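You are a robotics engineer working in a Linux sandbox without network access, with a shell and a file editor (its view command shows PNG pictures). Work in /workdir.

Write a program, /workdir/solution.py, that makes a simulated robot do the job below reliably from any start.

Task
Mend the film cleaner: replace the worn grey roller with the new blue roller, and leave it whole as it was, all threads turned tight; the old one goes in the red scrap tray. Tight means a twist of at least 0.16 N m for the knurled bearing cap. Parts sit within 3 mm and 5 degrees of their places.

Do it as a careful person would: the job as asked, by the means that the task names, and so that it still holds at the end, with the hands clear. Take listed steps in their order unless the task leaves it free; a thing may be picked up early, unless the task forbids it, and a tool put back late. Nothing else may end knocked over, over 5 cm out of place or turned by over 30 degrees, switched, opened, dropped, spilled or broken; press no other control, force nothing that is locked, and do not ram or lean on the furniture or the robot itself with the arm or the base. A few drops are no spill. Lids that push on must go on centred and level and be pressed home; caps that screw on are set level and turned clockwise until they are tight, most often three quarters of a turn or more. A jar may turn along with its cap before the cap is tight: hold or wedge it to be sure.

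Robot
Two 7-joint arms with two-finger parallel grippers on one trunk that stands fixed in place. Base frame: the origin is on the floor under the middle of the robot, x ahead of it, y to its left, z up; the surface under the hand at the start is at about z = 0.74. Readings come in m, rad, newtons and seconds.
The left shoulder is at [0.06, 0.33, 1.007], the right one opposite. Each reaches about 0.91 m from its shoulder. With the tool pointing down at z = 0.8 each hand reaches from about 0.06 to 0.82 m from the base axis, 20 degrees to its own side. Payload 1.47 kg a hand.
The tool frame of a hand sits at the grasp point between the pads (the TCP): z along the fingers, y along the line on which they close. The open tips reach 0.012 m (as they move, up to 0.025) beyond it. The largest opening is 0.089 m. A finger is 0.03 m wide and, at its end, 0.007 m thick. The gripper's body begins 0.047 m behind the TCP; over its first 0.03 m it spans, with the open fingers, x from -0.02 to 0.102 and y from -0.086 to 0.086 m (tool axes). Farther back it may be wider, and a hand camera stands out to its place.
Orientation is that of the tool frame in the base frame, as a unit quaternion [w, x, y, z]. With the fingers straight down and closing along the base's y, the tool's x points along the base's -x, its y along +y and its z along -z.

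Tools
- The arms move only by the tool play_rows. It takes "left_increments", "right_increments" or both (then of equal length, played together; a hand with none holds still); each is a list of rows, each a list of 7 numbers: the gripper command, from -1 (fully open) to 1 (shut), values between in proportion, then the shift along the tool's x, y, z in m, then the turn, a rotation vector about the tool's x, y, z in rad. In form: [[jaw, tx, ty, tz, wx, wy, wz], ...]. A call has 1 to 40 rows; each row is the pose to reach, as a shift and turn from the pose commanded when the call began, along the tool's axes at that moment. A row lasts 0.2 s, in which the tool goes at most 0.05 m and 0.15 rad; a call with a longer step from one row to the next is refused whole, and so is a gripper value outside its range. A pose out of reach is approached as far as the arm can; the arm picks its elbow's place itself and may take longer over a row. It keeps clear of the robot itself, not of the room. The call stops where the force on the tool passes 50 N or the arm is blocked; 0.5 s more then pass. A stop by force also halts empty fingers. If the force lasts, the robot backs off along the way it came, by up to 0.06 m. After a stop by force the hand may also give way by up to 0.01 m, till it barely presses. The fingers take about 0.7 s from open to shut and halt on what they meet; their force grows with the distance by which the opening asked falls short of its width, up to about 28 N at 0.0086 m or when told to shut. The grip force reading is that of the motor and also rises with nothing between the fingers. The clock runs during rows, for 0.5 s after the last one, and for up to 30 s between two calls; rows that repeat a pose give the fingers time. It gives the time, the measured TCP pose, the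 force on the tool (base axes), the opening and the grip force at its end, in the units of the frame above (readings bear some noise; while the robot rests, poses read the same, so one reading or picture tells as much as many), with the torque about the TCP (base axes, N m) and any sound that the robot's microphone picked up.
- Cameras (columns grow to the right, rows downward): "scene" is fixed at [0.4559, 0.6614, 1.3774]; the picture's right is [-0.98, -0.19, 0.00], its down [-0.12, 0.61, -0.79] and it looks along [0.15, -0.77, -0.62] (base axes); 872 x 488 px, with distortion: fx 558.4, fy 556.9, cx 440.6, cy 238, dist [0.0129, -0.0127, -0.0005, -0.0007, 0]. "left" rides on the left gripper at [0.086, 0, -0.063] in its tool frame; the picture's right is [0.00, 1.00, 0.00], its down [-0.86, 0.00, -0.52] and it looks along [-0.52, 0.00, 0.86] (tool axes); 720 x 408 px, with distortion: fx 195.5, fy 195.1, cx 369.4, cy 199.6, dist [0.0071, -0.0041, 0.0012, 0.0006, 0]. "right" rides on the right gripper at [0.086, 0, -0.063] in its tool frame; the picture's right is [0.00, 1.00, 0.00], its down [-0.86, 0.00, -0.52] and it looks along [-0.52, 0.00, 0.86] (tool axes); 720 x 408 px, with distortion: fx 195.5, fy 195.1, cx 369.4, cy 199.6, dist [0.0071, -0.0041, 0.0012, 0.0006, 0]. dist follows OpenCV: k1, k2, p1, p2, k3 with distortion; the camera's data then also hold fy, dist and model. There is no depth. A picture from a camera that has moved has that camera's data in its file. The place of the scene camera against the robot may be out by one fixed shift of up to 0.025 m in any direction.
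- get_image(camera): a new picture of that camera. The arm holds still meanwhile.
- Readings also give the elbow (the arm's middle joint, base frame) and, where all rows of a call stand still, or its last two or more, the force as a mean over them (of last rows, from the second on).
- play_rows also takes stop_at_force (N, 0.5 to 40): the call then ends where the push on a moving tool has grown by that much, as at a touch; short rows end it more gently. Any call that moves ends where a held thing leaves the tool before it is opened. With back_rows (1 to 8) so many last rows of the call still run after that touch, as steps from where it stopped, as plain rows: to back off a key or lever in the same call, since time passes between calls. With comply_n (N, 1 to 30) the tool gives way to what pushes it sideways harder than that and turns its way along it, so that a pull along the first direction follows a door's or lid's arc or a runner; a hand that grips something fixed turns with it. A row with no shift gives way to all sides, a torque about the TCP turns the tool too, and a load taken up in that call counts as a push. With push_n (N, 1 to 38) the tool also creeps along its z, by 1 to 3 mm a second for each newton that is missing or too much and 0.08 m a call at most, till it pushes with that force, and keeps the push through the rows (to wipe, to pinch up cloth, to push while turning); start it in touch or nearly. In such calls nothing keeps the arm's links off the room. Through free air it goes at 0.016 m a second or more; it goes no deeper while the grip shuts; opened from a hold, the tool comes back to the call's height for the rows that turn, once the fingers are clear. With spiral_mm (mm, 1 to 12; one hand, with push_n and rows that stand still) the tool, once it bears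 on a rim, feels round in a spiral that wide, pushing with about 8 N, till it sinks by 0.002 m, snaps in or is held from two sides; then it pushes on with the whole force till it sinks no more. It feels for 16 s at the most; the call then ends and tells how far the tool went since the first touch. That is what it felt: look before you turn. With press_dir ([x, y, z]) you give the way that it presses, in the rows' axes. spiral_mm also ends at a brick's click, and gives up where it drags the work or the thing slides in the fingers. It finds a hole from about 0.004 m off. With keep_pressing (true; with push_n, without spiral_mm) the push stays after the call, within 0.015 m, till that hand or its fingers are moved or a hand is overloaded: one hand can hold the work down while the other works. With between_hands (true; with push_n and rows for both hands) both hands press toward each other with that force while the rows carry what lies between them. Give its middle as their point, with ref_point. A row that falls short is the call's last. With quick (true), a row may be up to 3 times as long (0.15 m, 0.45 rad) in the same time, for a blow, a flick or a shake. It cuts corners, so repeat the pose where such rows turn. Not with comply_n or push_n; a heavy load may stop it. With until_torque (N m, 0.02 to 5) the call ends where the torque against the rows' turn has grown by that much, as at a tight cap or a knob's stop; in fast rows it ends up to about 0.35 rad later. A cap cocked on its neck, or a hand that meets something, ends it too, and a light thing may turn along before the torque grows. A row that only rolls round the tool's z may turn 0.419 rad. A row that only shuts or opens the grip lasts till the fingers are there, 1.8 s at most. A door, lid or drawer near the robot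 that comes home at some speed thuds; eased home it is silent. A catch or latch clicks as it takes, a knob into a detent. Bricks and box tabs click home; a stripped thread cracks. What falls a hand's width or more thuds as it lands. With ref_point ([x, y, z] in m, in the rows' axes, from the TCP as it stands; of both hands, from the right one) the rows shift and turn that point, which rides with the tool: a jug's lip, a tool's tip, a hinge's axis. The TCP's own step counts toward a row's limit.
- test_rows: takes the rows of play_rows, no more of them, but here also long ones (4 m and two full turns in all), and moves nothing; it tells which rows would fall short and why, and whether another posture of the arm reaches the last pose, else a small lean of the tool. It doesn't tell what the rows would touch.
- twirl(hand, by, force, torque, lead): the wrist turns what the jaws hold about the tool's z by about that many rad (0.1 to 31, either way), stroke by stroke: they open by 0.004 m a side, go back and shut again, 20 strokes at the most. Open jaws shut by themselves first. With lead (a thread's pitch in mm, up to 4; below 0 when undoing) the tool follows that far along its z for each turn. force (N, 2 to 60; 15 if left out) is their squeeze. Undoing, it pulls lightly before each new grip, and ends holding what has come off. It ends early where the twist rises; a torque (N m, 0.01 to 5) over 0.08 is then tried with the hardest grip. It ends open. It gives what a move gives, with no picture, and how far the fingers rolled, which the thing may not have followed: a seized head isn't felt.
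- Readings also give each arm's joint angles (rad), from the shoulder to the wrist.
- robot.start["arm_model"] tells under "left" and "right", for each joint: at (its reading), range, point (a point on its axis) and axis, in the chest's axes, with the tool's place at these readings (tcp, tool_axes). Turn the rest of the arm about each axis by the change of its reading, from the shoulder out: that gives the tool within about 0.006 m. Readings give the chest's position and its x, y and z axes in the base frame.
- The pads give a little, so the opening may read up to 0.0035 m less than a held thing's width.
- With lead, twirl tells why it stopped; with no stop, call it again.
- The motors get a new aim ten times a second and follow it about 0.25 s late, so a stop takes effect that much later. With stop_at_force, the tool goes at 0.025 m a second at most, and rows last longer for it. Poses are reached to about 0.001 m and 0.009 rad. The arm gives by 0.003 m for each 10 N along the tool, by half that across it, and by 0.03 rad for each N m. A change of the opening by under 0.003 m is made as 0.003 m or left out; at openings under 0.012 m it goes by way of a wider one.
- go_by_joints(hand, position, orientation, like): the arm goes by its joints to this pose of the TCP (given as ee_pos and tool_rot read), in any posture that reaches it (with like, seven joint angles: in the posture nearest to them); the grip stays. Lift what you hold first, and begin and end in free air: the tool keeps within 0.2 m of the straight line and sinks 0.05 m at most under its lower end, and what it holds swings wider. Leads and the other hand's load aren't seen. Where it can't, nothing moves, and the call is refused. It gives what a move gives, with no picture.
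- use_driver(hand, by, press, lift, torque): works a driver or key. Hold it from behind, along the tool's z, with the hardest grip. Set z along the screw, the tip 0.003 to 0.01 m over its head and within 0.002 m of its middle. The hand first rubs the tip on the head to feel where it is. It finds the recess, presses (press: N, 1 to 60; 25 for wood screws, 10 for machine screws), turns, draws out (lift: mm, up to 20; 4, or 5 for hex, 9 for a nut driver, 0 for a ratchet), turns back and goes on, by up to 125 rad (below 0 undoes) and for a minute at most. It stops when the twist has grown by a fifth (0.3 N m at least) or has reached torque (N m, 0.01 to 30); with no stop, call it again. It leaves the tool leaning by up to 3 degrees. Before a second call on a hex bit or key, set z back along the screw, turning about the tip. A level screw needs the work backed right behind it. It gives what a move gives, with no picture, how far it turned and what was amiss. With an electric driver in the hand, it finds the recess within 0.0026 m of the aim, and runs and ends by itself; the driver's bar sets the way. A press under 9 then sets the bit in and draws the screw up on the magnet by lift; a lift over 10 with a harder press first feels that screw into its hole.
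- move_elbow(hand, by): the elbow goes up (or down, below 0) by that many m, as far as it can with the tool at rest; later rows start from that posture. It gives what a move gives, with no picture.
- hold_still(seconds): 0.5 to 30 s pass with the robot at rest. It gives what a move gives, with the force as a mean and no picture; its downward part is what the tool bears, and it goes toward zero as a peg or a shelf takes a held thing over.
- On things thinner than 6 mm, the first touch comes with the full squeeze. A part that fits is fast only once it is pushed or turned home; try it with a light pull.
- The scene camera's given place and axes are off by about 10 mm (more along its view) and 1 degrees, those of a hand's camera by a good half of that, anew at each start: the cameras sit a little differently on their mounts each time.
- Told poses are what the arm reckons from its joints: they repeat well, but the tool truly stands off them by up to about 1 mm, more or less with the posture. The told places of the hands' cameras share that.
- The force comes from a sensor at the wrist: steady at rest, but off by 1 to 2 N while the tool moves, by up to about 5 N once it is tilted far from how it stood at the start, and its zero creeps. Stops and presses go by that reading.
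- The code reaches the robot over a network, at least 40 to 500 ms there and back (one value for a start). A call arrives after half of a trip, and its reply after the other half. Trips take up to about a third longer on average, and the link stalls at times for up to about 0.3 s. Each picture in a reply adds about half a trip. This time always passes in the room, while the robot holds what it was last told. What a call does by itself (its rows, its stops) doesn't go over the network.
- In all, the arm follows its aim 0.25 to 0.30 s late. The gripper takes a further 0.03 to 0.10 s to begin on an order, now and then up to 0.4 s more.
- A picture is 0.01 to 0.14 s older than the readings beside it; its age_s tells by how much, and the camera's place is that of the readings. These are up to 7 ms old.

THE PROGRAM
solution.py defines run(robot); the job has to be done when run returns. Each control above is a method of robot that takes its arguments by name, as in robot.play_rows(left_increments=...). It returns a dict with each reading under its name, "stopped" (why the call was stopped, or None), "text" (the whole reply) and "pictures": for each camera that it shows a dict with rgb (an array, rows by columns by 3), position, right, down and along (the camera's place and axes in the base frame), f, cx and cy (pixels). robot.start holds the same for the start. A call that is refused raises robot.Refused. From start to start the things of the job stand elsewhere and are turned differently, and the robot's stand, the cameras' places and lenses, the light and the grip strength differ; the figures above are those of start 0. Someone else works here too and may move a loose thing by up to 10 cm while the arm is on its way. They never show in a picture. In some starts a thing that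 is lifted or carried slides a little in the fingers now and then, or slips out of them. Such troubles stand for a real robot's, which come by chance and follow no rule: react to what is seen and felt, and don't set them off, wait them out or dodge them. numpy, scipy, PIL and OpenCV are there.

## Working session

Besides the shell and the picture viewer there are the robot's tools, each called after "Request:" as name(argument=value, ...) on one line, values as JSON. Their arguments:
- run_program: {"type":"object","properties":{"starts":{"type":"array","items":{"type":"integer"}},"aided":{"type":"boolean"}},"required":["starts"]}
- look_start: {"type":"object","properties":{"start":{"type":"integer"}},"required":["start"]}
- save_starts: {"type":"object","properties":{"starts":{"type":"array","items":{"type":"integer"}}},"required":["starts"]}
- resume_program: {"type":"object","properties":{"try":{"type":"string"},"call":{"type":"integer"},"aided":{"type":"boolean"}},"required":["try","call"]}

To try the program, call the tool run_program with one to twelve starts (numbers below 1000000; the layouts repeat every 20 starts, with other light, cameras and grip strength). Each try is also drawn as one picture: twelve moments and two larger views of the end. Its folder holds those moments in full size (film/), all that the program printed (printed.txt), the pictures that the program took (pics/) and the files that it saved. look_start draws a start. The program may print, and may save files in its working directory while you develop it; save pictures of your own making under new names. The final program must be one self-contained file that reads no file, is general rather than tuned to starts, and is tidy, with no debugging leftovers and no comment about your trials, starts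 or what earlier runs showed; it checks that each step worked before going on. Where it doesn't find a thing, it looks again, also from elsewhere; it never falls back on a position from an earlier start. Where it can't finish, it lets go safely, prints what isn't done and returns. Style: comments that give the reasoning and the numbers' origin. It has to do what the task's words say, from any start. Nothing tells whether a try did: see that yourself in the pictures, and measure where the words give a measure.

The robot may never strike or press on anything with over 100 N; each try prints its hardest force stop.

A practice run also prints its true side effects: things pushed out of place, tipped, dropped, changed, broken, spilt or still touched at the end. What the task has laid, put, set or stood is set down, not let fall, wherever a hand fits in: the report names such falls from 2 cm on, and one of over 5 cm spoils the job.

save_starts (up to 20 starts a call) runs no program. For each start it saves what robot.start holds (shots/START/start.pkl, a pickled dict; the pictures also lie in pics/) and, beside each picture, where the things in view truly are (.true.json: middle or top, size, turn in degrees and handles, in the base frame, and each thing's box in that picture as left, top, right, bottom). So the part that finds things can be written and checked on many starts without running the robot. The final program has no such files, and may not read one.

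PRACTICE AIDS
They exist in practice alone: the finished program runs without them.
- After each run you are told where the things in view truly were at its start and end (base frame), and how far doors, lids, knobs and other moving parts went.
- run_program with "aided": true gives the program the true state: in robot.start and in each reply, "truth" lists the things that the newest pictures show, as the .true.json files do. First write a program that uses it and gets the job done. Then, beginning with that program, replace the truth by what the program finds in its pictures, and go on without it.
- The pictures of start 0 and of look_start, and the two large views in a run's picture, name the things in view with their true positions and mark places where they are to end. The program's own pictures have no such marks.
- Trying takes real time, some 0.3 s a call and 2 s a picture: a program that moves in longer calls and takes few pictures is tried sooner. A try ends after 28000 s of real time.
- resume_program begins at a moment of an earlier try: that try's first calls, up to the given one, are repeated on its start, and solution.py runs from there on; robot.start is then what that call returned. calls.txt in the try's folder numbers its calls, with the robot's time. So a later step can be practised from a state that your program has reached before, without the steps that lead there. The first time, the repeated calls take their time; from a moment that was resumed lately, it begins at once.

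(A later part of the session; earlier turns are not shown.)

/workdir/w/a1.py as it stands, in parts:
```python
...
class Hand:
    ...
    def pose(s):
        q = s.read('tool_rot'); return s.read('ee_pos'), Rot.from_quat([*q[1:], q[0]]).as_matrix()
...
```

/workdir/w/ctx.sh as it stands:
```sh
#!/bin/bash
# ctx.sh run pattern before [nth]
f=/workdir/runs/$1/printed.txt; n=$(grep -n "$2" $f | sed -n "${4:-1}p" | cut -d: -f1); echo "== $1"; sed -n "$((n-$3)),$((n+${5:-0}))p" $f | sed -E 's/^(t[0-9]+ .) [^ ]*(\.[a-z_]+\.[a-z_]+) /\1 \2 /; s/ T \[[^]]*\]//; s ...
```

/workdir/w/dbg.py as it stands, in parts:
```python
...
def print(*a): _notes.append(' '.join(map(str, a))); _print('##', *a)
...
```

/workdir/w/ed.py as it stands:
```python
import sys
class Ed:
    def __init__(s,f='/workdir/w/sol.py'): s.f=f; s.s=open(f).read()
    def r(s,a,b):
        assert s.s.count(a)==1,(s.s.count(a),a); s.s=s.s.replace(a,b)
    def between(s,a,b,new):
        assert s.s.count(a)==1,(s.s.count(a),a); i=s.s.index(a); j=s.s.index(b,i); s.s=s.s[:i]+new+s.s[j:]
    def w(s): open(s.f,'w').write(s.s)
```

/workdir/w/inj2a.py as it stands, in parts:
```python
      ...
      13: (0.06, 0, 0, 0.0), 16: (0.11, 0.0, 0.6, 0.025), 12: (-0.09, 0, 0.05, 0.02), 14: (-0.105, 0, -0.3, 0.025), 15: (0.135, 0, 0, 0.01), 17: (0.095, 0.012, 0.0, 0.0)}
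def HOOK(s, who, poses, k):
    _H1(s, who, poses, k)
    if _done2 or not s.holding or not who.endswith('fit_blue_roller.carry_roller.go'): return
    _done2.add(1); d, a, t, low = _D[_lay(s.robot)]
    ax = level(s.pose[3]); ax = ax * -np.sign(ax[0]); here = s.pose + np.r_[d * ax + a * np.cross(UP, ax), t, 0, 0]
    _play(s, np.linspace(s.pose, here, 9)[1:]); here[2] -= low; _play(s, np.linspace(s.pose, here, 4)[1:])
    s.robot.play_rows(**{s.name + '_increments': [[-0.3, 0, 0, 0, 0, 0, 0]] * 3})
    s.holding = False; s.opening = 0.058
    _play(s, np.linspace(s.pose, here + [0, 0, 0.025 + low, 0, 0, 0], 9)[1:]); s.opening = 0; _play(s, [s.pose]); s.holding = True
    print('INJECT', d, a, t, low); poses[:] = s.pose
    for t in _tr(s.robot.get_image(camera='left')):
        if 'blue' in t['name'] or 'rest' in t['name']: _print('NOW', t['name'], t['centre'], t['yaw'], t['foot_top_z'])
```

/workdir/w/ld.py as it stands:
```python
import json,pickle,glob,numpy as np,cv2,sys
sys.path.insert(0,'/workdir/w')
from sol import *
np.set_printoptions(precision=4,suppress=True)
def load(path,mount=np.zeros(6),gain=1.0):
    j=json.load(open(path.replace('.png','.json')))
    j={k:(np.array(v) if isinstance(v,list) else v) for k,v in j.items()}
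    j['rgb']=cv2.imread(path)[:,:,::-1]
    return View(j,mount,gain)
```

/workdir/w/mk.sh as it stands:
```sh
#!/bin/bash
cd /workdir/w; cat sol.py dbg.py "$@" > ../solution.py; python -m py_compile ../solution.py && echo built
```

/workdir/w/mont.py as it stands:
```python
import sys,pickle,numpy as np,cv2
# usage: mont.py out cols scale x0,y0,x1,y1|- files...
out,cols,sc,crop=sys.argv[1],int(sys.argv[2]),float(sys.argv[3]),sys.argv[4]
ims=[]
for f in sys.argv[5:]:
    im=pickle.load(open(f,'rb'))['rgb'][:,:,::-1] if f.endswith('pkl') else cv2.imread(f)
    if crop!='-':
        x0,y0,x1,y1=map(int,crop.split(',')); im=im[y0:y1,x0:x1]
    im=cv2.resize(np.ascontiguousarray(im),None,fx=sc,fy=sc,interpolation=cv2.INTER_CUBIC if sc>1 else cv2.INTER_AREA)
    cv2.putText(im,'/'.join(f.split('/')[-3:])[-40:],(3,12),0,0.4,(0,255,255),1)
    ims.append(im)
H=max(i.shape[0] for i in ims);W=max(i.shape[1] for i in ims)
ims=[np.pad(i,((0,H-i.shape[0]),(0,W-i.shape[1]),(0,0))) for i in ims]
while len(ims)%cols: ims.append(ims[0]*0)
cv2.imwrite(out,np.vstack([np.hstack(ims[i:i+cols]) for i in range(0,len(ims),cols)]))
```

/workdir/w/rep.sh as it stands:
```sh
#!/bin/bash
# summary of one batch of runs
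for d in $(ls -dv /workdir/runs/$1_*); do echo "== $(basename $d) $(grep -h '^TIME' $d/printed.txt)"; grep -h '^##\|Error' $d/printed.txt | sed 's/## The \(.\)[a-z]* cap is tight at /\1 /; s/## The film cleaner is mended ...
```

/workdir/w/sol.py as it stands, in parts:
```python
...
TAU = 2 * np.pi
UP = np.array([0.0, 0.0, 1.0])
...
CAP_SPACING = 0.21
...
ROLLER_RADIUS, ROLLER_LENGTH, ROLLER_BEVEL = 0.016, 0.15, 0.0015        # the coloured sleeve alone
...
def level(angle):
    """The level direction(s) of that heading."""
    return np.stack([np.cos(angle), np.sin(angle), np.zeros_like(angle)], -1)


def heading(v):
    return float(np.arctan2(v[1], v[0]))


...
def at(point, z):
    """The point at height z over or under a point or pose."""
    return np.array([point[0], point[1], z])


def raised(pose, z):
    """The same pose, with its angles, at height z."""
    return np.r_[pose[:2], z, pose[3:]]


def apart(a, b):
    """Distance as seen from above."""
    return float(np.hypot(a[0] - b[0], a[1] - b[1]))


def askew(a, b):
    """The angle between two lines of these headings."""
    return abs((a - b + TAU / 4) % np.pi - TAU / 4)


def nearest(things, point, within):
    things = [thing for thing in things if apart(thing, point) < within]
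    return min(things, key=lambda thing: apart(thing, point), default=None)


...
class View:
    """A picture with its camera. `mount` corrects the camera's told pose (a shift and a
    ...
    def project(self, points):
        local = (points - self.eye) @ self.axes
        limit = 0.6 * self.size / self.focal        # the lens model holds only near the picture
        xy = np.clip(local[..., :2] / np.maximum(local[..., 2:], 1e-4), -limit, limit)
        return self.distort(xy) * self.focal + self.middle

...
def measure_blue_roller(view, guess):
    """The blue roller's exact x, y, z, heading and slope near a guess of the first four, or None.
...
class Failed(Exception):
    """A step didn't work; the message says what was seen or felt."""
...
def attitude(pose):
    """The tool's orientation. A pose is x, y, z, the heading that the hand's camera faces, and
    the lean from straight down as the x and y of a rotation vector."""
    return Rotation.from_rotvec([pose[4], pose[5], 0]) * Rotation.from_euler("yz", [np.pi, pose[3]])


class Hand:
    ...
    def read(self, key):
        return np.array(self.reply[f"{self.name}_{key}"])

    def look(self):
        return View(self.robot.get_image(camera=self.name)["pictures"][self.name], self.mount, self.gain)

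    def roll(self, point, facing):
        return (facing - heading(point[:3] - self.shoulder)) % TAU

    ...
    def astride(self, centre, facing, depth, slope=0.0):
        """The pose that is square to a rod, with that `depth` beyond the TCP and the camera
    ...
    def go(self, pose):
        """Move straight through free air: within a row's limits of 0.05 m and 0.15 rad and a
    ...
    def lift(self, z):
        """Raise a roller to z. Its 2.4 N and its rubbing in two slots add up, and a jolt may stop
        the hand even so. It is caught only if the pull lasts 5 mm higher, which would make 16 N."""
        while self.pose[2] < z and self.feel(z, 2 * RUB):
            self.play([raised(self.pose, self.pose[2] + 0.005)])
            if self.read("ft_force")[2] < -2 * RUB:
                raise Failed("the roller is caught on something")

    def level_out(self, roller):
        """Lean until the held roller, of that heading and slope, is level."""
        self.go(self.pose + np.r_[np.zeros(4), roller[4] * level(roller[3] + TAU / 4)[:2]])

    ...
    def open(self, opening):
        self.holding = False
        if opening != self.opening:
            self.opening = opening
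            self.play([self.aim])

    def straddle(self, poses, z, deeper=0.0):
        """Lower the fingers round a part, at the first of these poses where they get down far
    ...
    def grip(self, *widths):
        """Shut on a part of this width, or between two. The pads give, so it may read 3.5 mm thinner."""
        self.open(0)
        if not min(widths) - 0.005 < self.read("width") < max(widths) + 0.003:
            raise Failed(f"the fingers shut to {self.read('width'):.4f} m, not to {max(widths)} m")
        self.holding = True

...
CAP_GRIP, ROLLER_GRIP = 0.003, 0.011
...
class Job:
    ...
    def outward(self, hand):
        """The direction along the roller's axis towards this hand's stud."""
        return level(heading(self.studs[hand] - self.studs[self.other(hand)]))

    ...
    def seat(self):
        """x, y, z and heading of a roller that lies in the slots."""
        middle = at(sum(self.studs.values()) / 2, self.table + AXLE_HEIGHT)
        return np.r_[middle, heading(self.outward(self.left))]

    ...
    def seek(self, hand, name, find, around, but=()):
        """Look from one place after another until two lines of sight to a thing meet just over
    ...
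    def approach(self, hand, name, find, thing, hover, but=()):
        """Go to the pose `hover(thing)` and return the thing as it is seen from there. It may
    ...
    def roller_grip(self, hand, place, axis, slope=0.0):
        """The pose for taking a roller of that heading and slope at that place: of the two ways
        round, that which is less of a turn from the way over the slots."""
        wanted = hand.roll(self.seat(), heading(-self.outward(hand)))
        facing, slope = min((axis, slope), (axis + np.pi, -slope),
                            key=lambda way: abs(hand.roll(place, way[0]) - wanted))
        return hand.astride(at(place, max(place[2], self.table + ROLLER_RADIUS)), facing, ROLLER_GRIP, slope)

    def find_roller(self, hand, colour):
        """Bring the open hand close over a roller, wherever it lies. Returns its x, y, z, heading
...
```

```bash
cd /workdir/w; for s in 128 132; do ./ctx.sh 024_start$s "isn't seen in the fingers" 9 1 1 | cut -c1-200; done; for s in 120 128 131; do echo == $s; grep 'start_cap\|run_cap_down.screw\|refit_cap.screw\|refit_cap.open' ../runs/024_start$s/printed.txt | grep '^t' | sed -E 's/^(t[0-9]+ .) [^ ]*\.([a-z_]+) .* T (\[[^]]*\]).*(IH.*)/\1 \2 \3 \4/; s/  +/ /g' | awk '{printf "%s %s %s %s %s %s | ", $2,$3,$(NF-7),$(NF-2),$(NF-1),$NF} END{print ""}'; done
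```

```text
== 024_start128
t408 l .straddle.go [0.4676 0.2074 0.8152 3.3966] e [ 0.1 -0.3 0.3] [ 2 -2 1] F [ 0.5 0.3 -0.4] w 0.0541 j [-0.3 0. 0.6 1. ] 
t410 l .straddle.feel [0.4672 0.2076 0.7801 3.3966] e [-0.3 -0.1 0.4] [ 2 -2 1] F [ 0.5 0.4 -0.3] w 0.0541 j [-0.2 0.2 0.5 1.2] IH [30. -0.4 11.4] y14 t17 z0.777
t412 l .grip.open [0.4671 0.2077 0.7802 3.3966] e [-0.3 0. 0.4] [ 1 -1 1] F [ 0.3 0. -0.2] w 0.0316 j [-0.2 0.2 0.5 1.2] IH [29.8 0.7 11.5] y15 t17 z0.777
t415 l .lift.feel [0.4676 0.2081 0.8273 3.3946] e [ 0.2 0.4 -0.4] [-1 3 1] F [ 0.2 0.4 -3.3] w 0.0316 j [-0.2 -0. 0.6 0.9] IH [30.1 1.2 11.7] y15 t17 z0.824
t417 l .level_out.go [0.4677 0.2081 0.8274 3.3923] e [ 0.3 0.4 -0.3] [-3 -1 -1] F [ 0.5 0.1 -3.1] w 0.0316 j [-0.3 0.1 0.5 0.6] IH [30.1 0.6 11.4] y15 t6 z0.816
t420 l .carry_roller.go [ 0.5356 -0.0451 0.8267 4.7067] e [ 0.4 -0.5 -1. ] [-3 0 -3] F [ 0.2 0.4 -2.8] w 0.0316 j [0.4 0.6 0.4 2.4] IH [30.1 -0.8 11.7] y90 t6 z0.815
t421 l .carry_roller.go [ 0.579 -0.0448 0.8268 4.7053] e [-0.4 -0.1 -0.9] [-4 3 0] F [ 0.4 0.4 -2.6] w 0.0316 j [0.4 0.8 0.3 2.3] IH [29.8 -0.2 11.9] y90 t6 z0.815
LOOK 39 fit_blue_roller
 measure_blue_roller NONE
## Trying to fit the blue roller: the blue roller isn't seen in the fingers.
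t424 l let_go.feel [ 0.5804 -0.0448 0.7854 4.7096] e [ 1. -0.1 21.7] [0 0 0] F [ 1.9 -0.2 -2.3] w 0.0316 j [0.4 0.8 0.3 2.4] : the force on the tool changed IH [29.8 -0.5 12.4] y90 t6 z0.773
== 024_start132
t431 l .straddle.go [0.5676 0.3979 0.8322 3.0932] e [-0.1 -0.2 0.7] [1 0 3] F [-0.4 0.2 0. ] w 0.0536 j [-0.2 0.2 0. -0.3] 
t435 l .straddle.feel [0.5676 0.3981 0.7833 3.0932] e [-0.1 0. -0.1] [1 0 3] F [-0.6 0.1 0.2] w 0.0536 j [-0.2 0.3 0. -0.3] IH [29.6 0.6 11.1] y-3 t27 z0.78
t436 l .grip.open [0.5675 0.3981 0.7833 3.0932] e [-0.1 0. -0. ] [1 0 2] F [-0.8 0. 0. ] w 0.0316 j [-0.2 0.3 0. -0.3] IH [29.7 -0.4 11.1] y-3 t27 z0.78
t439 l .lift.feel [0.5678 0.3979 0.8296 3.0912] e [ 0.2 -0.2 0.4] [-1 2 0] F [-0.3 0.2 -2.9] w 0.0316 j [-0.2 0.2 0. -0.3] IH [29.3 0.3 11.4] y-3 t27 z0.826
t441 l .level_out.go [0.5678 0.398 0.8296 3.0936] e [ 0.2 -0.1 0.4] [ 1 0 -1] F [-0.6 0.5 -3. ] w 0.0316 j [-0.1 0.3 -0. -0.2] IH [30.2 -0.4 11.6] y-3 t23 z0.818
t444 l .carry_roller.go [0.5852 0.1059 0.8281 4.7138] e [-0.6 -0.3 -1.1] [-4 4 -1] F [-0.7 0.3 -3.1] w 0.0316 j [ 0.5 0.5 -0.1 1.9] IH [30.1 0.8 11.2] y90 t23 z0.817
t445 l .carry_roller.go [0.6295 0.1071 0.8289 4.7152] e [-0.1 0.6 -0.3] [-3 0 -3] F [-0.9 0.7 -2.6] w 0.0316 j [ 0.4 0.6 -0.1 1.9] IH [29.9 0.6 11.9] y90 t23 z0.817
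LOOK 41 fit_blue_roller
 measure_blue_roller NONE
## Trying to fit the blue roller: the blue roller isn't seen in the fingers.
t449 l let_go.feel [0.63 0.1063 0.7846 4.7152] e [ 0.4 -0.2 19.4] [-3 0 0] F [-0.4 0.1 -2. ] w 0.0316 j [ 0.4 0.7 -0.1 1.9] : the force on the tool changed IH [29.7 0.1 11.6] y90 t23 z0.773
== 120
l go 0.03] y51 t0 z0.815 | l feel 0.03] y51 t0 z0.798 | l screw 0.05] y130 t0 z0.797 | l screw ] y-151 t0 z0.796 | l screw IH y-72 t0 z0.795 | l screw IH y70 t0 z0.794 | l screw 0.18] y68 t0 z0.794 | l screw ] y65 t0 z0.794 | l screw 0.22] y63 t0 z0.794 | l screw 0.23] y61 t0 z0.794 | l screw 0.28] y59 t0 z0.794 | l open 0.04] y59 t0 z0.794 | r go ] y-42 t0 z0.815 | r feel ] y-42 t0 z0.803 | r start_cap ] y-41 t0 z0.798 | r screw -0.02] y38 t0 z0.797 | r screw IH y117 t0 z0.796 | r screw IH y-164 t0 z0.795 | r screw -0.17] y-27 t0 z0.794 | r screw 0.17] y-28 t0 z0.794 | r screw 0.19] y-30 t0 z0.794 | r screw 0.24] y-33 t0 z0.794 | r screw 0.25] y-35 t0 z0.794 | r screw ] y-37 t0 z0.794 | r open ] y-37 t0 z0.794 | 
== 128
l go 0.01] y50 t0 z0.815 | l feel IH y50 t0 z0.803 | l start_cap -0.03] y50 t0 z0.798 | l screw IH y128 t0 z0.797 | l screw IH y-153 t0 z0.796 | l screw IH y-74 t0 z0.795 | l screw IH y65 t0 z0.794 | l screw 0.18] y63 t0 z0.794 | l screw ] y61 t0 z0.794 | l screw 0.22] y59 t0 z0.794 | l screw 0.24] y57 t0 z0.794 | l screw 0.26] y55 t0 z0.794 | l open ] y55 t0 z0.794 | r go IH y-41 t0 z0.815 | r feel IH y-41 t0 z0.798 | r screw IH y39 t0 z0.797 | r screw 0.05] y118 t0 z0.796 | r screw IH y-163 t0 z0.795 | r screw IH y-45 t0 z0.794 | r screw 0.19] y-47 t0 z0.794 | r screw 0.21] y-49 t0 z0.794 | r screw 0.25] y-51 t0 z0.794 | r screw 0.25] y-54 t0 z0.794 | r screw 0.29] y-56 t0 z0.794 | r open 0.01] y-56 t0 z0.794 | 
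== 131
l go 0.02] y5 t0 z0.815 | l feel IH y5 t0 z0.798 | l screw IH y84 t0 z0.797 | l screw 0.06] y163 t0 z0.796 | l screw 0.06] y-117 t0 z0.795 | l screw -0.16] y19 t0 z0.794 | l screw 0.19] y18 t0 z0.794 | l screw 0.25] y15 t0 z0.794 | l screw 0.25] y14 t0 z0.794 | l screw 0.27] y12 t0 z0.794 | l open IH y12 t0 z0.794 | r go IH y3 t0 z0.815 | r feel [ y3 t0 z0.803 | r start_cap [ y3 t0 z0.798 | r screw 0.02] y82 t0 z0.797 | r screw IH y162 t0 z0.796 | r screw IH y-120 t0 z0.795 | r screw IH y19 t0 z0.794 | r screw IH y17 t0 z0.794 | r screw IH y14 t0 z0.794 | r screw IH y12 t0 z0.794 | r screw IH y10 t0 z0.794 | r screw IH y7 t0 z0.794 | r open IH y8 t0 z0.794 | 
```

```bash
cd /workdir/w; cp sol.py old/sol_v5a.py; python - <<'EOF'
from ed import Ed
e=Ed()
e.r('''        return np.r_[(view.project(centre + np.vstack(rims)) @ ways).max(0) - reach, x]
''','''        outline = np.clip(view.project(centre + np.vstack(rims)), -0.5, view.size - 0.5)      # the picture's edge
        return np.r_[(outline @ ways).max(0) - reach, x]
''')
e.w()
EOF
cat > t_m.py <<'EOF'
from ld import *
sys.path.insert(0,'old'); import sol_v5a as old
for f in sorted(glob.glob('../runs/0[12][349]_*/p_*_l_fit_blue_roller.pkl')):
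    p=pickle.load(open(f,'rb'))
    if 'gain' not in p: continue
    v=View(p,p['mount'],p['gain']); t=[t for t in p['truth'] if 'blue' in t['name'] and 'centre' in t][0]; c=np.array(t['centre'])
    off=(c[1]-p['reading']['left_ee_pos'][1])*1e3
    if abs(off)<15: continue
    g=np.r_[c+[0.001,-0.002,0.002],np.pi/2]
    fm=lambda m: 'None' if m is None else f'{np.round((m[:3]-c)*1e3,1)} {m[4]:.3f}'
    print(f[8:27],round(off),p['reading']['left_width'],fm(old.measure_blue_roller(v,g)),'|',fm(measure_blue_roller(v,g)))
EOF
python t_m.py; python mont.py /tmp/m.png 2 1 - ../runs/024_start128/p_039* ../runs/024_start132/p_041*
```

```text
019_start78/p_035_l -27 0.0317 [-0.6 -0.6  0.6] -0.000 | [-0.6 -0.6  0.6] -0.000
019_start78/p_036_l -27 0.0539 [-1.  -2.7  0. ] 0.000 | [-1.  -2.7  0. ] 0.000
019_start81/p_029_l 26 0.0317 [2.  0.3 0.6] -0.000 | [2.  0.3 0.6] -0.000
019_start81/p_030_l 27 0.054 [ 1.5 -0.1  0.1] -0.000 | [ 1.5 -0.1  0.1] -0.000
019_start82/p_029_l -27 0.032 [-0.5 -0.6  0.1] 0.000 | [-0.5 -0.6  0.1] 0.000
019_start82/p_030_l -27 0.0541 [-0.1 -2.1  0.9] 0.000 | [-0.1 -2.1  0.9] 0.000
019_start83/p_029_l -29 0.0326 [ 0.9 -0.5 -1.5] 0.000 | [ 0.9 -0.5 -1.5] 0.000
019_start83/p_030_l -29 0.054 [ 1.1 -2.2 -3.6] -0.000 | [ 1.1 -2.2 -3.6] -0.000
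019_start85/p_029_l -29 0.0316 [-0.1  0.7  1. ] 0.000 | [-0.1  0.7  1. ] 0.000
019_start85/p_030_l -29 0.054 [ 0.2 -1.2 -0.3] -0.000 | [ 0.2 -1.2 -0.3] -0.000
023_start100/p_034_ -30 0.032 [-1.2 -0.6 -2.6] -0.215 | [-1.2 -0.6 -2.6] -0.215
023_start100/p_035_ -25 0.032 [-0.7  0.2 -0.3] -0.000 | [-0.7  0.2 -0.3] -0.000
023_start100/p_036_ -25 0.0545 [-1.  -1.3 -2.8] -0.041 | [-1.  -1.3 -2.8] -0.041
023_start102/p_034_ -31 0.032 [-0.1 -0.5 -0.7] -0.000 | [-0.1 -0.5 -0.7] -0.000
023_start102/p_035_ -30 0.0541 [-0.9 -2.  -1.9] -0.000 | [-0.9 -2.  -1.9] -0.000
023_start107/p_037_ -30 0.032 None | None
023_start108/p_041_ 30 0.0316 None | [-2.7 55.4 -6.2] -0.240
023_start114/p_039_ 31 0.0318 [-0.4 -1.2  1.2] 0.086 | [-0.3 32.4 -2.2] -0.208
023_start114/p_040_ 31 0.0318 [ 0.3 -1.3  0.8] 0.000 | [ 0.3 -0.8  0.3] -0.000
023_start114/p_041_ 30 0.0539 [-0.1 -0.8  0.2] -0.000 | [-0.1 -0.8  0.2] -0.000
024_start121/p_040_ -30 0.0315 [1.1 0.1 0. ] -0.000 | [1.1 0.1 0. ] -0.000
024_start121/p_041_ -30 0.0541 [ 0.8 -2.2 -1.2] -0.000 | [ 0.8 -2.2 -1.2] -0.000
024_start122/p_044_ -27 0.0317 [-0.5 -0.5 -0.3] -0.000 | [-0.5 -0.5 -0.3] -0.000
024_start122/p_045_ -27 0.0539 [-0.2 -1.3 -0.4] -0.000 | [-0.2 -1.3 -0.4] -0.000
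024_start127/p_040_ -26 0.0316 [-1.1 -1.1 -0.9] 0.000 | [-1.1 -1.1 -0.9] 0.000
024_start127/p_041_ -27 0.054 [-0.6 -1.6 -0.6] -0.000 | [-0.6 -1.6 -0.6] -0.000
024_start128/p_039_ 30 0.0316 None | [-0.3 29.1 -1.6] -0.258
024_start132/p_041_ 30 0.0316 None | [-2.  32.9 -2.6] -0.271
024_start134/p_040_ 28 0.0314 [-0.1 -3.3  1. ] 0.090 | [-0.4 15.3 -1.8] -0.079
024_start134/p_041_ 27 0.0314 [-0.  -3.4  2.2] 0.000 | [-0.1 -1.1  0.2] -0.000
024_start134/p_042_ 27 0.054 [-0.7  0.2  1.7] 0.000 | [-0.7  1.7 -0.1] -0.000
024_start137/p_040_ -29 0.0316 [-1.3 -1.  -2.6] -0.000 | [-1.3 -1.  -2.6] -0.000
024_start137/p_041_ -30 0.0539 [-1.2 -2.  -3.6] -0.000 | [-1.2 -2.  -3.6] -0.000
```

View /tmp/m.png

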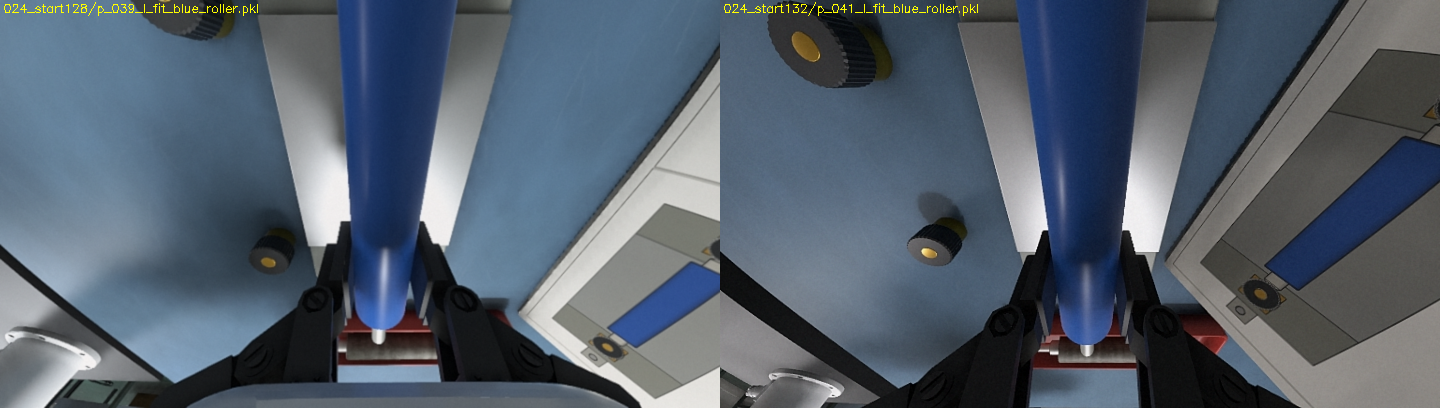

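```bash
cd /workdir/w; cp old/sol_v5a.py sol.py; python - <<'EOF'
from ed import Ed
e=Ed()
e.between('''    def roller_grip(self''','''    def carry_roller''','''    def find_roller(self, hand, colour):
        """Bring the open hand close over a roller, wherever it lies. Returns its x, y and z, its
        heading and slope the way the camera faces, and how much lower than that it may be."""
        def hover(roller, height=0.08):
            """Of the two ways round, that which is less of a turn from the way over the slots."""
            wanted = hand.roll(self.seat(), heading(-self.outward(hand)))
            facing = min(roller[3], roller[3] + np.pi, key=lambda way: abs(hand.roll(roller, way) - wanted))
            return raised(hand.astride(roller, facing, ROLLER_GRIP), roller[2] + height)

        name, find = f"{colour} roller", partial(find_bars, colour)
        if colour not in self.rollers:      # the search for the spare begins beside the cleaner
            beside = at(self.studs[hand] + 0.12 * self.outward(hand), self.table + 1.5 * ROLLER_RADIUS)
            self.rollers[colour] = self.seek(hand, name, find, beside)
        hand.open(0.07)
        roller = self.approach(hand, name, find, self.rollers[colour], hover)
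        doubt = 0.008                       # of a height found from afar
        if apart(roller, self.seat()) < 0.02 and askew(roller[3], self.seat()[3]) < 0.06:
            roller, doubt = self.seat(), 0
        self.rollers[colour] = roller
        hand.go(hover(roller, 0.05))
        roller = np.r_[roller[:3], hand.pose[3], 0]
        if colour == "grey":
            return roller, doubt
        measured = measure_blue_roller(hand.look(), roller)
        if measured is None or apart(measured, roller) > 0.02:
            raise Failed("the blue roller is no longer under the hand")
        # At first it lies on its rest, whose two forks are as wide as it is, and spaced like the studs.
        forks = measured[:3] + np.outer([0.5, -0.5], CAP_SPACING * level(measured[3]))
        self.snags.setdefault("blue", list(forks))
        return measured, 0

    def pick_roller(self, hand, colour):
        """Take a roller, lift it and hold it level. Returns how far its middle lies from the
        fingers the way the camera faces, which is 0 unless something was in their way there."""
        roller, doubt = self.find_roller(hand, colour)
        middle, (facing, slope) = at(roller, max(roller[2], self.table + ROLLER_RADIUS)), roller[3:]
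        # Where something lies against or under its middle, the fingers may fit in farther along
        # (as far as leaves both its ends in the picture), or with one of them close by its side.
        offsets = np.array([(0, 0), *product((-0.03, 0.022), (0, 0.009, -0.009))])
        snags = self.snags.setdefault(colour, [])
        places = sorted(middle + offsets @ [level(facing) + slope * UP, level(facing + TAU / 4)],
                        key=lambda place: nearest(snags, place, 0.025) is not None)     # 10 mm beside a finger
        hand.straddle([hand.astride(place, facing, ROLLER_GRIP, slope) for place in places], self.clear_z, doubt)
        hand.grip(2 * ROLLER_RADIUS)
        off_middle = (middle - hand.pose[:3]) @ attitude(hand.pose).apply([-1, 0, 0])
        hand.lift(max(self.carry_z - 0.005, hand.pose[2] + 0.02))       # it hangs 5 mm less deep than a cap
        if hand.read("width") > 2 * ROLLER_RADIUS + 0.0005:             # by itself it reads just under its size
            snags.append(hand.pose)
            raise Failed(f"something else comes up with the {colour} roller")
        if slope:
            hand.level_out(roller)
        return off_middle

''')
e.w()
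EOF
sed -i 's/^FAULTS = .*/FAULTS = {}/' inj1a.py
python - <<'EOF'
s=open('/workdir/w/inj2a.py').read()
a=s.index('_D = '); b=s.index('def HOOK')
s=s[:a]+'''_D = {8: (0.12, 0.0, -0.1, 0.02), 12: (-0.09, 0, 0.05, 0.02), 14: (-0.105, 0, -0.3, 0.025), 3: (0.112, 0, 0.05, 0.025), 4: (0.108, 0, 0.0, 0.028), 9: (-0.1, 0, 0.1, 0.025),
      5: (0.0, 0.03, 0.4, 0.0), 6: (-0.03, 0.05, 0.8, 0.0), 10: (0.02, 0.025, 0.1, 0.0), 18: (-0.04, 0.0, 0.0, 0.0), 19: (0.03, 0.01, 0.3, 0.0), 1: (0.088, 0.002, 0.16, 0.02)}
'''+s[b:]
open('/workdir/w/inj2a.py','w').write(s)
EOF
./mk.sh inj0.py inj1a.py inj2a.py
```

```text
built
```

Request:
run_program(starts=[141,143,144,145,146,148,149,150,152,154,158,159], aided=true)

```text
start 141: the program ran to its end; ended at 593 s after 282 calls; force stops 0; side effects: none; picture: runs/025_start141/film.png
truly, at the start (base frame, m): new blue roller middle [0.618, 0.289, 0.764], turned 24.0 degrees; knurled bearing cap middle [0.58, 0.14, 0.794], turned -90.0 degrees; knurled bearing cap middle [0.58, -0.07, 0.794], turned -90.0 degrees; worn grey roller middle [0.58, 0.035, 0.773], turned -90.0 degrees; red scrap tray top [0.61, -0.22, 0.744], turned 180.0 degrees; red scrap tray middle [0.61, -0.22, 0.754], turned 180.0 degrees; roller rest middle [0.618, 0.29, 0.753], turned 24.0 degrees
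truly, at the end (base frame, m): new blue roller middle [0.58, 0.034, 0.773], turned 90.0 degrees; knurled bearing cap middle [0.58, 0.14, 0.794], turned 8.0 degrees; knurled bearing cap middle [0.58, -0.07, 0.794], turned 9.0 degrees; worn grey roller middle [0.609, -0.223, 0.76], turned 0.0 degrees; red scrap tray top [0.61, -0.22, 0.744], turned 180.0 degrees; roller rest middle [0.618, 0.29, 0.753], turned 24.0 degrees; red scrap tray middle [0.61, -0.22, 0.754], turned 180.0 degrees

start 143: the program ran to its end; ended at 595 s after 284 calls; force stops 0; side effects: none; picture: runs/025_start143/film.png
truly, at the start (base frame, m): new blue roller middle [0.612, 0.27, 0.764], turned -24.0 degrees; knurled bearing cap middle [0.68, 0.14, 0.794], turned -90.0 degrees; knurled bearing cap middle [0.68, -0.07, 0.794], turned -90.0 degrees; worn grey roller middle [0.68, 0.035, 0.773], turned -90.0 degrees; red scrap tray top [0.71, -0.22, 0.744], turned 180.0 degrees; roller rest middle [0.613, 0.271, 0.753], turned -24.0 degrees; red scrap tray middle [0.71, -0.22, 0.754], turned 180.0 degrees
truly, at the end (base frame, m): new blue roller middle [0.68, 0.034, 0.773], turned 90.0 degrees; knurled bearing cap middle [0.68, 0.14, 0.794], turned 6.0 degrees; knurled bearing cap middle [0.68, -0.07, 0.794], turned 9.0 degrees; worn grey roller middle [0.71, -0.224, 0.76], turned 0.0 degrees; red scrap tray top [0.711, -0.22, 0.744], turned 180.0 degrees; roller rest middle [0.612, 0.271, 0.753], turned -24.0 degrees; red scrap tray middle [0.711, -0.22, 0.754], turned 180.0 degrees

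start 144: the program ran to its end; ended at 538 s after 291 calls; force stops 0; side effects: none; picture: runs/025_start144/film.png
truly, at the start (base frame, m): new blue roller middle [0.591, 0.295, 0.764], turned 12.0 degrees; knurled bearing cap middle [0.68, 0.14, 0.794], turned -90.0 degrees; knurled bearing cap middle [0.68, -0.07, 0.794], turned -90.0 degrees; worn grey roller middle [0.68, 0.035, 0.773], turned -90.0 degrees; red scrap tray top [0.71, -0.22, 0.744], turned 180.0 degrees; roller rest middle [0.59, 0.296, 0.753], turned 12.0 degrees
truly, at the end (base frame, m): new blue roller middle [0.68, 0.035, 0.773], turned 90.0 degrees; knurled bearing cap middle [0.68, 0.14, 0.794], turned 10.0 degrees; knurled bearing cap middle [0.68, -0.07, 0.794], turned -4.0 degrees; worn grey roller middle [0.708, -0.225, 0.76], turned 0.0 degrees; red scrap tray top [0.71, -0.22, 0.744], turned 180.0 degrees; roller rest middle [0.59, 0.297, 0.753], turned 12.0 degrees; red scrap tray middle [0.71, -0.22, 0.754], turned 180.0 degrees

start 145: the program ran to its end; ended at 641 s after 288 calls; force stops 0; side effects: none; picture: runs/025_start145/film.png
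truly, at the start (base frame, m): new blue roller middle [0.49, 0.27, 0.764], turned -1.0 degrees; knurled bearing cap middle [0.58, 0.14, 0.794], turned -90.0 degrees; knurled bearing cap middle [0.58, -0.07, 0.794], turned -90.0 degrees; worn grey roller middle [0.58, 0.035, 0.773], turned -90.0 degrees; red scrap tray top [0.61, -0.22, 0.744], turned 180.0 degrees; roller rest middle [0.49, 0.271, 0.753], turned -1.0 degrees; red scrap tray middle [0.61, -0.22, 0.754], turned 180.0 degrees
truly, at the end (base frame, m): new blue roller middle [0.58, 0.035, 0.773], turned 90.0 degrees; knurled bearing cap middle [0.58, 0.14, 0.794], turned 22.0 degrees; knurled bearing cap middle [0.58, -0.07, 0.794], turned 5.0 degrees; worn grey roller middle [0.609, -0.224, 0.76], turned 0.0 degrees; red scrap tray top [0.61, -0.22, 0.744], turned 180.0 degrees; roller rest middle [0.495, 0.274, 0.753], turned 0.0 degrees; red scrap tray middle [0.61, -0.22, 0.754], turned 180.0 degrees

start 146: the program ran to its end; ended at 516 s after 278 calls; force stops 0; side effects: none; picture: runs/025_start146/film.png
truly, at the start (base frame, m): new blue roller middle [0.541, 0.387, 0.764], turned -8.0 degrees; knurled bearing cap middle [0.63, 0.24, 0.794], turned -90.0 degrees; knurled bearing cap middle [0.63, 0.03, 0.794], turned -90.0 degrees; worn grey roller middle [0.63, 0.135, 0.773], turned -90.0 degrees; red scrap tray top [0.66, -0.12, 0.744], turned 180.0 degrees; roller rest middle [0.541, 0.389, 0.753], turned -8.0 degrees; red scrap tray middle [0.66, -0.12, 0.754], turned 180.0 degrees
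truly, at the end (base frame, m): new blue roller middle [0.63, 0.135, 0.773], turned 90.0 degrees; knurled bearing cap middle [0.63, 0.24, 0.794], turned 11.0 degrees; knurled bearing cap middle [0.63, 0.03, 0.794], turned 9.0 degrees; worn grey roller middle [0.66, -0.122, 0.76], turned 0.0 degrees; red scrap tray top [0.66, -0.12, 0.744], turned 180.0 degrees; roller rest middle [0.542, 0.392, 0.753], turned -7.0 degrees; red scrap tray middle [0.66, -0.12, 0.754], turned 180.0 degrees; leaflet middle [0.881, 0.214, 0.873], turned -106.0 degrees

start 148: the program ran to its end; ended at 586 s after 283 calls; force stops 0; side effects: none; picture: runs/025_start148/film.png
truly, at the start (base frame, m): new blue roller middle [0.614, 0.26, 0.764], turned 22.0 degrees; knurled bearing cap middle [0.58, 0.09, 0.794], turned -90.0 degrees; knurled bearing cap middle [0.58, -0.12, 0.794], turned -90.0 degrees; worn grey roller middle [0.58, -0.015, 0.773], turned -90.0 degrees; red scrap tray top [0.61, -0.27, 0.744], turned 180.0 degrees; roller rest middle [0.614, 0.261, 0.753], turned 22.0 degrees; red scrap tray middle [0.61, -0.27, 0.754], turned 180.0 degrees
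truly, at the end (base frame, m): new blue roller middle [0.58, -0.015, 0.773], turned 90.0 degrees; knurled bearing cap middle [0.58, 0.09, 0.794], turned 57.0 degrees; knurled bearing cap middle [0.58, -0.12, 0.794], turned 57.0 degrees; worn grey roller middle [0.611, -0.274, 0.76], turned 0.0 degrees; red scrap tray top [0.61, -0.27, 0.744], turned -180.0 degrees; red scrap tray middle [0.61, -0.27, 0.754], turned -180.0 degrees; roller rest middle [0.613, 0.263, 0.753], turned 22.0 degrees

start 149: the program ran to its end; ended at 540 s after 277 calls; force stops 0; side effects: none; picture: runs/025_start149/film.png
truly, at the start (base frame, m): new blue roller middle [0.555, 0.146, 0.764], turned -1.0 degrees; knurled bearing cap middle [0.58, 0.04, 0.794], turned -90.0 degrees; knurled bearing cap middle [0.58, -0.17, 0.794], turned -90.0 degrees; worn grey roller middle [0.58, -0.065, 0.773], turned -90.0 degrees; red scrap tray top [0.61, -0.32, 0.744], turned 180.0 degrees; roller rest middle [0.555, 0.147, 0.753], turned -1.0 degrees; red scrap tray middle [0.61, -0.32, 0.754], turned 180.0 degrees
truly, at the end (base frame, m): new blue roller middle [0.58, -0.065, 0.773], turned 90.0 degrees; knurled bearing cap middle [0.58, 0.04, 0.794], turned 11.0 degrees; knurled bearing cap middle [0.58, -0.17, 0.794], turned 9.0 degrees; worn grey roller middle [0.61, -0.324, 0.76], turned 0.0 degrees; red scrap tray top [0.611, -0.32, 0.744], turned 180.0 degrees; red scrap tray middle [0.611, -0.32, 0.754], turned 180.0 degrees; roller rest middle [0.554, 0.154, 0.753], turned 1.0 degrees

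start 150: the program ran to its end; ended at 543 s after 292 calls; force stops 0; side effects: none; picture: runs/025_start150/film.png
truly, at the start (base frame, m): new blue roller middle [0.506, 0.213, 0.764], turned 18.0 degrees; knurled bearing cap middle [0.58, 0.09, 0.794], turned -90.0 degrees; knurled bearing cap middle [0.58, -0.12, 0.794], turned -90.0 degrees; worn grey roller middle [0.58, -0.015, 0.773], turned -90.0 degrees; red scrap tray top [0.61, -0.27, 0.744], turned 180.0 degrees; roller rest middle [0.506, 0.215, 0.753], turned 18.0 degrees; red scrap tray middle [0.61, -0.27, 0.754], turned 180.0 degrees; leaflet middle [0.777, 0.031, 0.873], turned -92.0 degrees
truly, at the end (base frame, m): new blue roller middle [0.58, -0.016, 0.773], turned 90.0 degrees; knurled bearing cap middle [0.58, 0.09, 0.794], turned -1.0 degrees; knurled bearing cap middle [0.58, -0.12, 0.794], turned -51.0 degrees; worn grey roller middle [0.611, -0.272, 0.76], turned 0.0 degrees; red scrap tray top [0.611, -0.27, 0.744], turned 180.0 degrees; red scrap tray middle [0.611, -0.27, 0.754], turned 180.0 degrees; roller rest middle [0.506, 0.214, 0.753], turned 18.0 degrees

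start 152: the program ran to its end; ended at 551 s after 282 calls; force stops 0; side effects: none; picture: runs/025_start152/film.png
truly, at the start (base frame, m): new blue roller middle [0.514, 0.394, 0.764], turned -7.0 degrees; knurled bearing cap middle [0.63, 0.24, 0.794], turned -90.0 degrees; knurled bearing cap middle [0.63, 0.03, 0.794], turned -90.0 degrees; worn grey roller middle [0.63, 0.135, 0.773], turned -90.0 degrees; red scrap tray top [0.66, -0.12, 0.744], turned 180.0 degrees; roller rest middle [0.514, 0.396, 0.753], turned -7.0 degrees; red scrap tray middle [0.66, -0.12, 0.754], turned 180.0 degrees; leaflet middle [0.859, 0.202, 0.873], turned -106.0 degrees
truly, at the end (base frame, m): new blue roller middle [0.63, 0.134, 0.773], turned 90.0 degrees; knurled bearing cap middle [0.63, 0.24, 0.794], turned 10.0 degrees; knurled bearing cap middle [0.63, 0.03, 0.794], turned 14.0 degrees; worn grey roller middle [0.66, -0.123, 0.76], turned 0.0 degrees; red scrap tray top [0.66, -0.12, 0.744], turned 180.0 degrees; roller rest middle [0.513, 0.395, 0.753], turned -7.0 degrees; leaflet middle [0.859, 0.202, 0.873], turned -106.0 degrees; red scrap tray middle [0.66, -0.12, 0.754], turned 180.0 degrees

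start 154: the program ran to its end; ended at 656 s after 283 calls; force stops 0; side effects: none; picture: runs/025_start154/film.png
truly, at the start (base frame, m): new blue roller middle [0.485, 0.228, 0.764], turned -3.0 degrees; knurled bearing cap middle [0.58, 0.09, 0.794], turned -90.0 degrees; knurled bearing cap middle [0.58, -0.12, 0.794], turned -90.0 degrees; worn grey roller middle [0.58, -0.015, 0.773], turned -90.0 degrees; red scrap tray top [0.61, -0.27, 0.744], turned 180.0 degrees; roller rest middle [0.485, 0.229, 0.753], turned -3.0 degrees; red scrap tray middle [0.61, -0.27, 0.754], turned 180.0 degrees; leaflet middle [0.801, 0.097, 0.873], turned -74.0 degrees
truly, at the end (base frame, m): new blue roller middle [0.58, -0.015, 0.773], turned 90.0 degrees; knurled bearing cap middle [0.58, 0.09, 0.794], turned 6.0 degrees; knurled bearing cap middle [0.58, -0.12, 0.794], turned 7.0 degrees; worn grey roller middle [0.61, -0.273, 0.76], turned 0.0 degrees; red scrap tray top [0.611, -0.27, 0.744], turned 180.0 degrees; red scrap tray middle [0.611, -0.27, 0.754], turned 180.0 degrees; roller rest middle [0.484, 0.227, 0.753], turned -3.0 degrees

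start 158: the program ran to its end; ended at 539 s after 285 calls; force stops 0; side effects: none; picture: runs/025_start158/film.png
truly, at the start (base frame, m): new blue roller middle [0.485, 0.358, 0.764], turned 30.0 degrees; knurled bearing cap middle [0.58, 0.24, 0.794], turned -90.0 degrees; knurled bearing cap middle [0.58, 0.03, 0.794], turned -90.0 degrees; worn grey roller middle [0.58, 0.135, 0.773], turned -90.0 degrees; red scrap tray top [0.61, -0.12, 0.744], turned 180.0 degrees; red scrap tray middle [0.61, -0.12, 0.754], turned 180.0 degrees; roller rest middle [0.484, 0.359, 0.753], turned 30.0 degrees
truly, at the end (base frame, m): new blue roller middle [0.58, 0.134, 0.773], turned 90.0 degrees; knurled bearing cap middle [0.58, 0.24, 0.794], turned 8.0 degrees; knurled bearing cap middle [0.58, 0.03, 0.794], turned 9.0 degrees; worn grey roller middle [0.611, -0.125, 0.76], turned 0.0 degrees; red scrap tray top [0.611, -0.12, 0.744], turned 180.0 degrees; roller rest middle [0.485, 0.357, 0.753], turned 30.0 degrees; leaflet middle [0.808, 0.194, 0.873], turned -83.0 degrees; red scrap tray middle [0.611, -0.12, 0.754], turned 180.0 degrees

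start 159: the program ran to its end; ended at 528 s after 274 calls; force stops 0; side effects: none; picture: runs/025_start159/film.png
truly, at the start (base frame, m): new blue roller middle [0.521, 0.209, 0.764], turned 20.0 degrees; knurled bearing cap middle [0.58, 0.09, 0.794], turned -90.0 degrees; knurled bearing cap middle [0.58, -0.12, 0.794], turned -90.0 degrees; worn grey roller middle [0.58, -0.015, 0.773], turned -90.0 degrees; red scrap tray top [0.61, -0.27, 0.744], turned 180.0 degrees; roller rest middle [0.52, 0.21, 0.753], turned 20.0 degrees; red scrap tray middle [0.61, -0.27, 0.754], turned 180.0 degrees; leaflet middle [0.786, 0.114, 0.873], turned -92.0 degrees
truly, at the end (base frame, m): new blue roller middle [0.58, -0.015, 0.773], turned 90.0 degrees; knurled bearing cap middle [0.58, 0.09, 0.794], turned 12.0 degrees; knurled bearing cap middle [0.58, -0.12, 0.794], turned 13.0 degrees; worn grey roller middle [0.61, -0.274, 0.76], turned 0.0 degrees; red scrap tray top [0.611, -0.27, 0.744], turned 180.0 degrees; red scrap tray middle [0.611, -0.27, 0.754], turned 180.0 degrees; roller rest middle [0.519, 0.212, 0.753], turned 20.0 degrees
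```

```bash
cd /workdir/w; cp old/sol_v4.py ../solution.py; ./rep.sh 025 | sed 's/## Trying to [a-z ]*: the part slipped out of the fingers./slip/g'
```

```text
== 025_start141 TIME 592.1
## INJECT 0.088 0.002 0.16 0.02|slip|l 0.28|r 0.27|OK|
== 025_start143 TIME 594.1
## INJECT 0.112 0 0.05 0.025|slip|l 0.28|r 0.29|OK|
== 025_start144 TIME 537.7
## INJECT 0.108 0 0.0 0.028|slip|l 0.28|r 0.25|OK|
== 025_start145 TIME 640.3
## INJECT 0.0 0.03 0.4 0.0|slip|l 0.26|r 0.26|OK|
== 025_start146 TIME 515.8
## INJECT -0.03 0.05 0.8 0.0|slip|l 0.25|r 0.28|OK|
== 025_start148 TIME 585.0
## INJECT 0.12 0.0 -0.1 0.02|slip|l 0.27|r 0.28|OK|
== 025_start149 TIME 540.0
## INJECT -0.1 0 0.1 0.025|slip|l 0.25|r 0.27|OK|
== 025_start150 TIME 543.0
## INJECT 0.02 0.025 0.1 0.0|slip|l 0.26|r 0.29|OK|
== 025_start152 TIME 550.7
## INJECT -0.09 0 0.05 0.02|slip|l 0.26|r 0.26|OK|
== 025_start154 TIME 654.7
## INJECT -0.105 0 -0.3 0.025|slip|l 0.30|r 0.27|OK|
== 025_start158 TIME 539.1
## INJECT -0.04 0.0 0.0 0.0|slip|l 0.30|r 0.28|OK|
== 025_start159 TIME 528.1
## INJECT 0.03 0.01 0.3 0.0|slip|l 0.26|r 0.24|OK|
```

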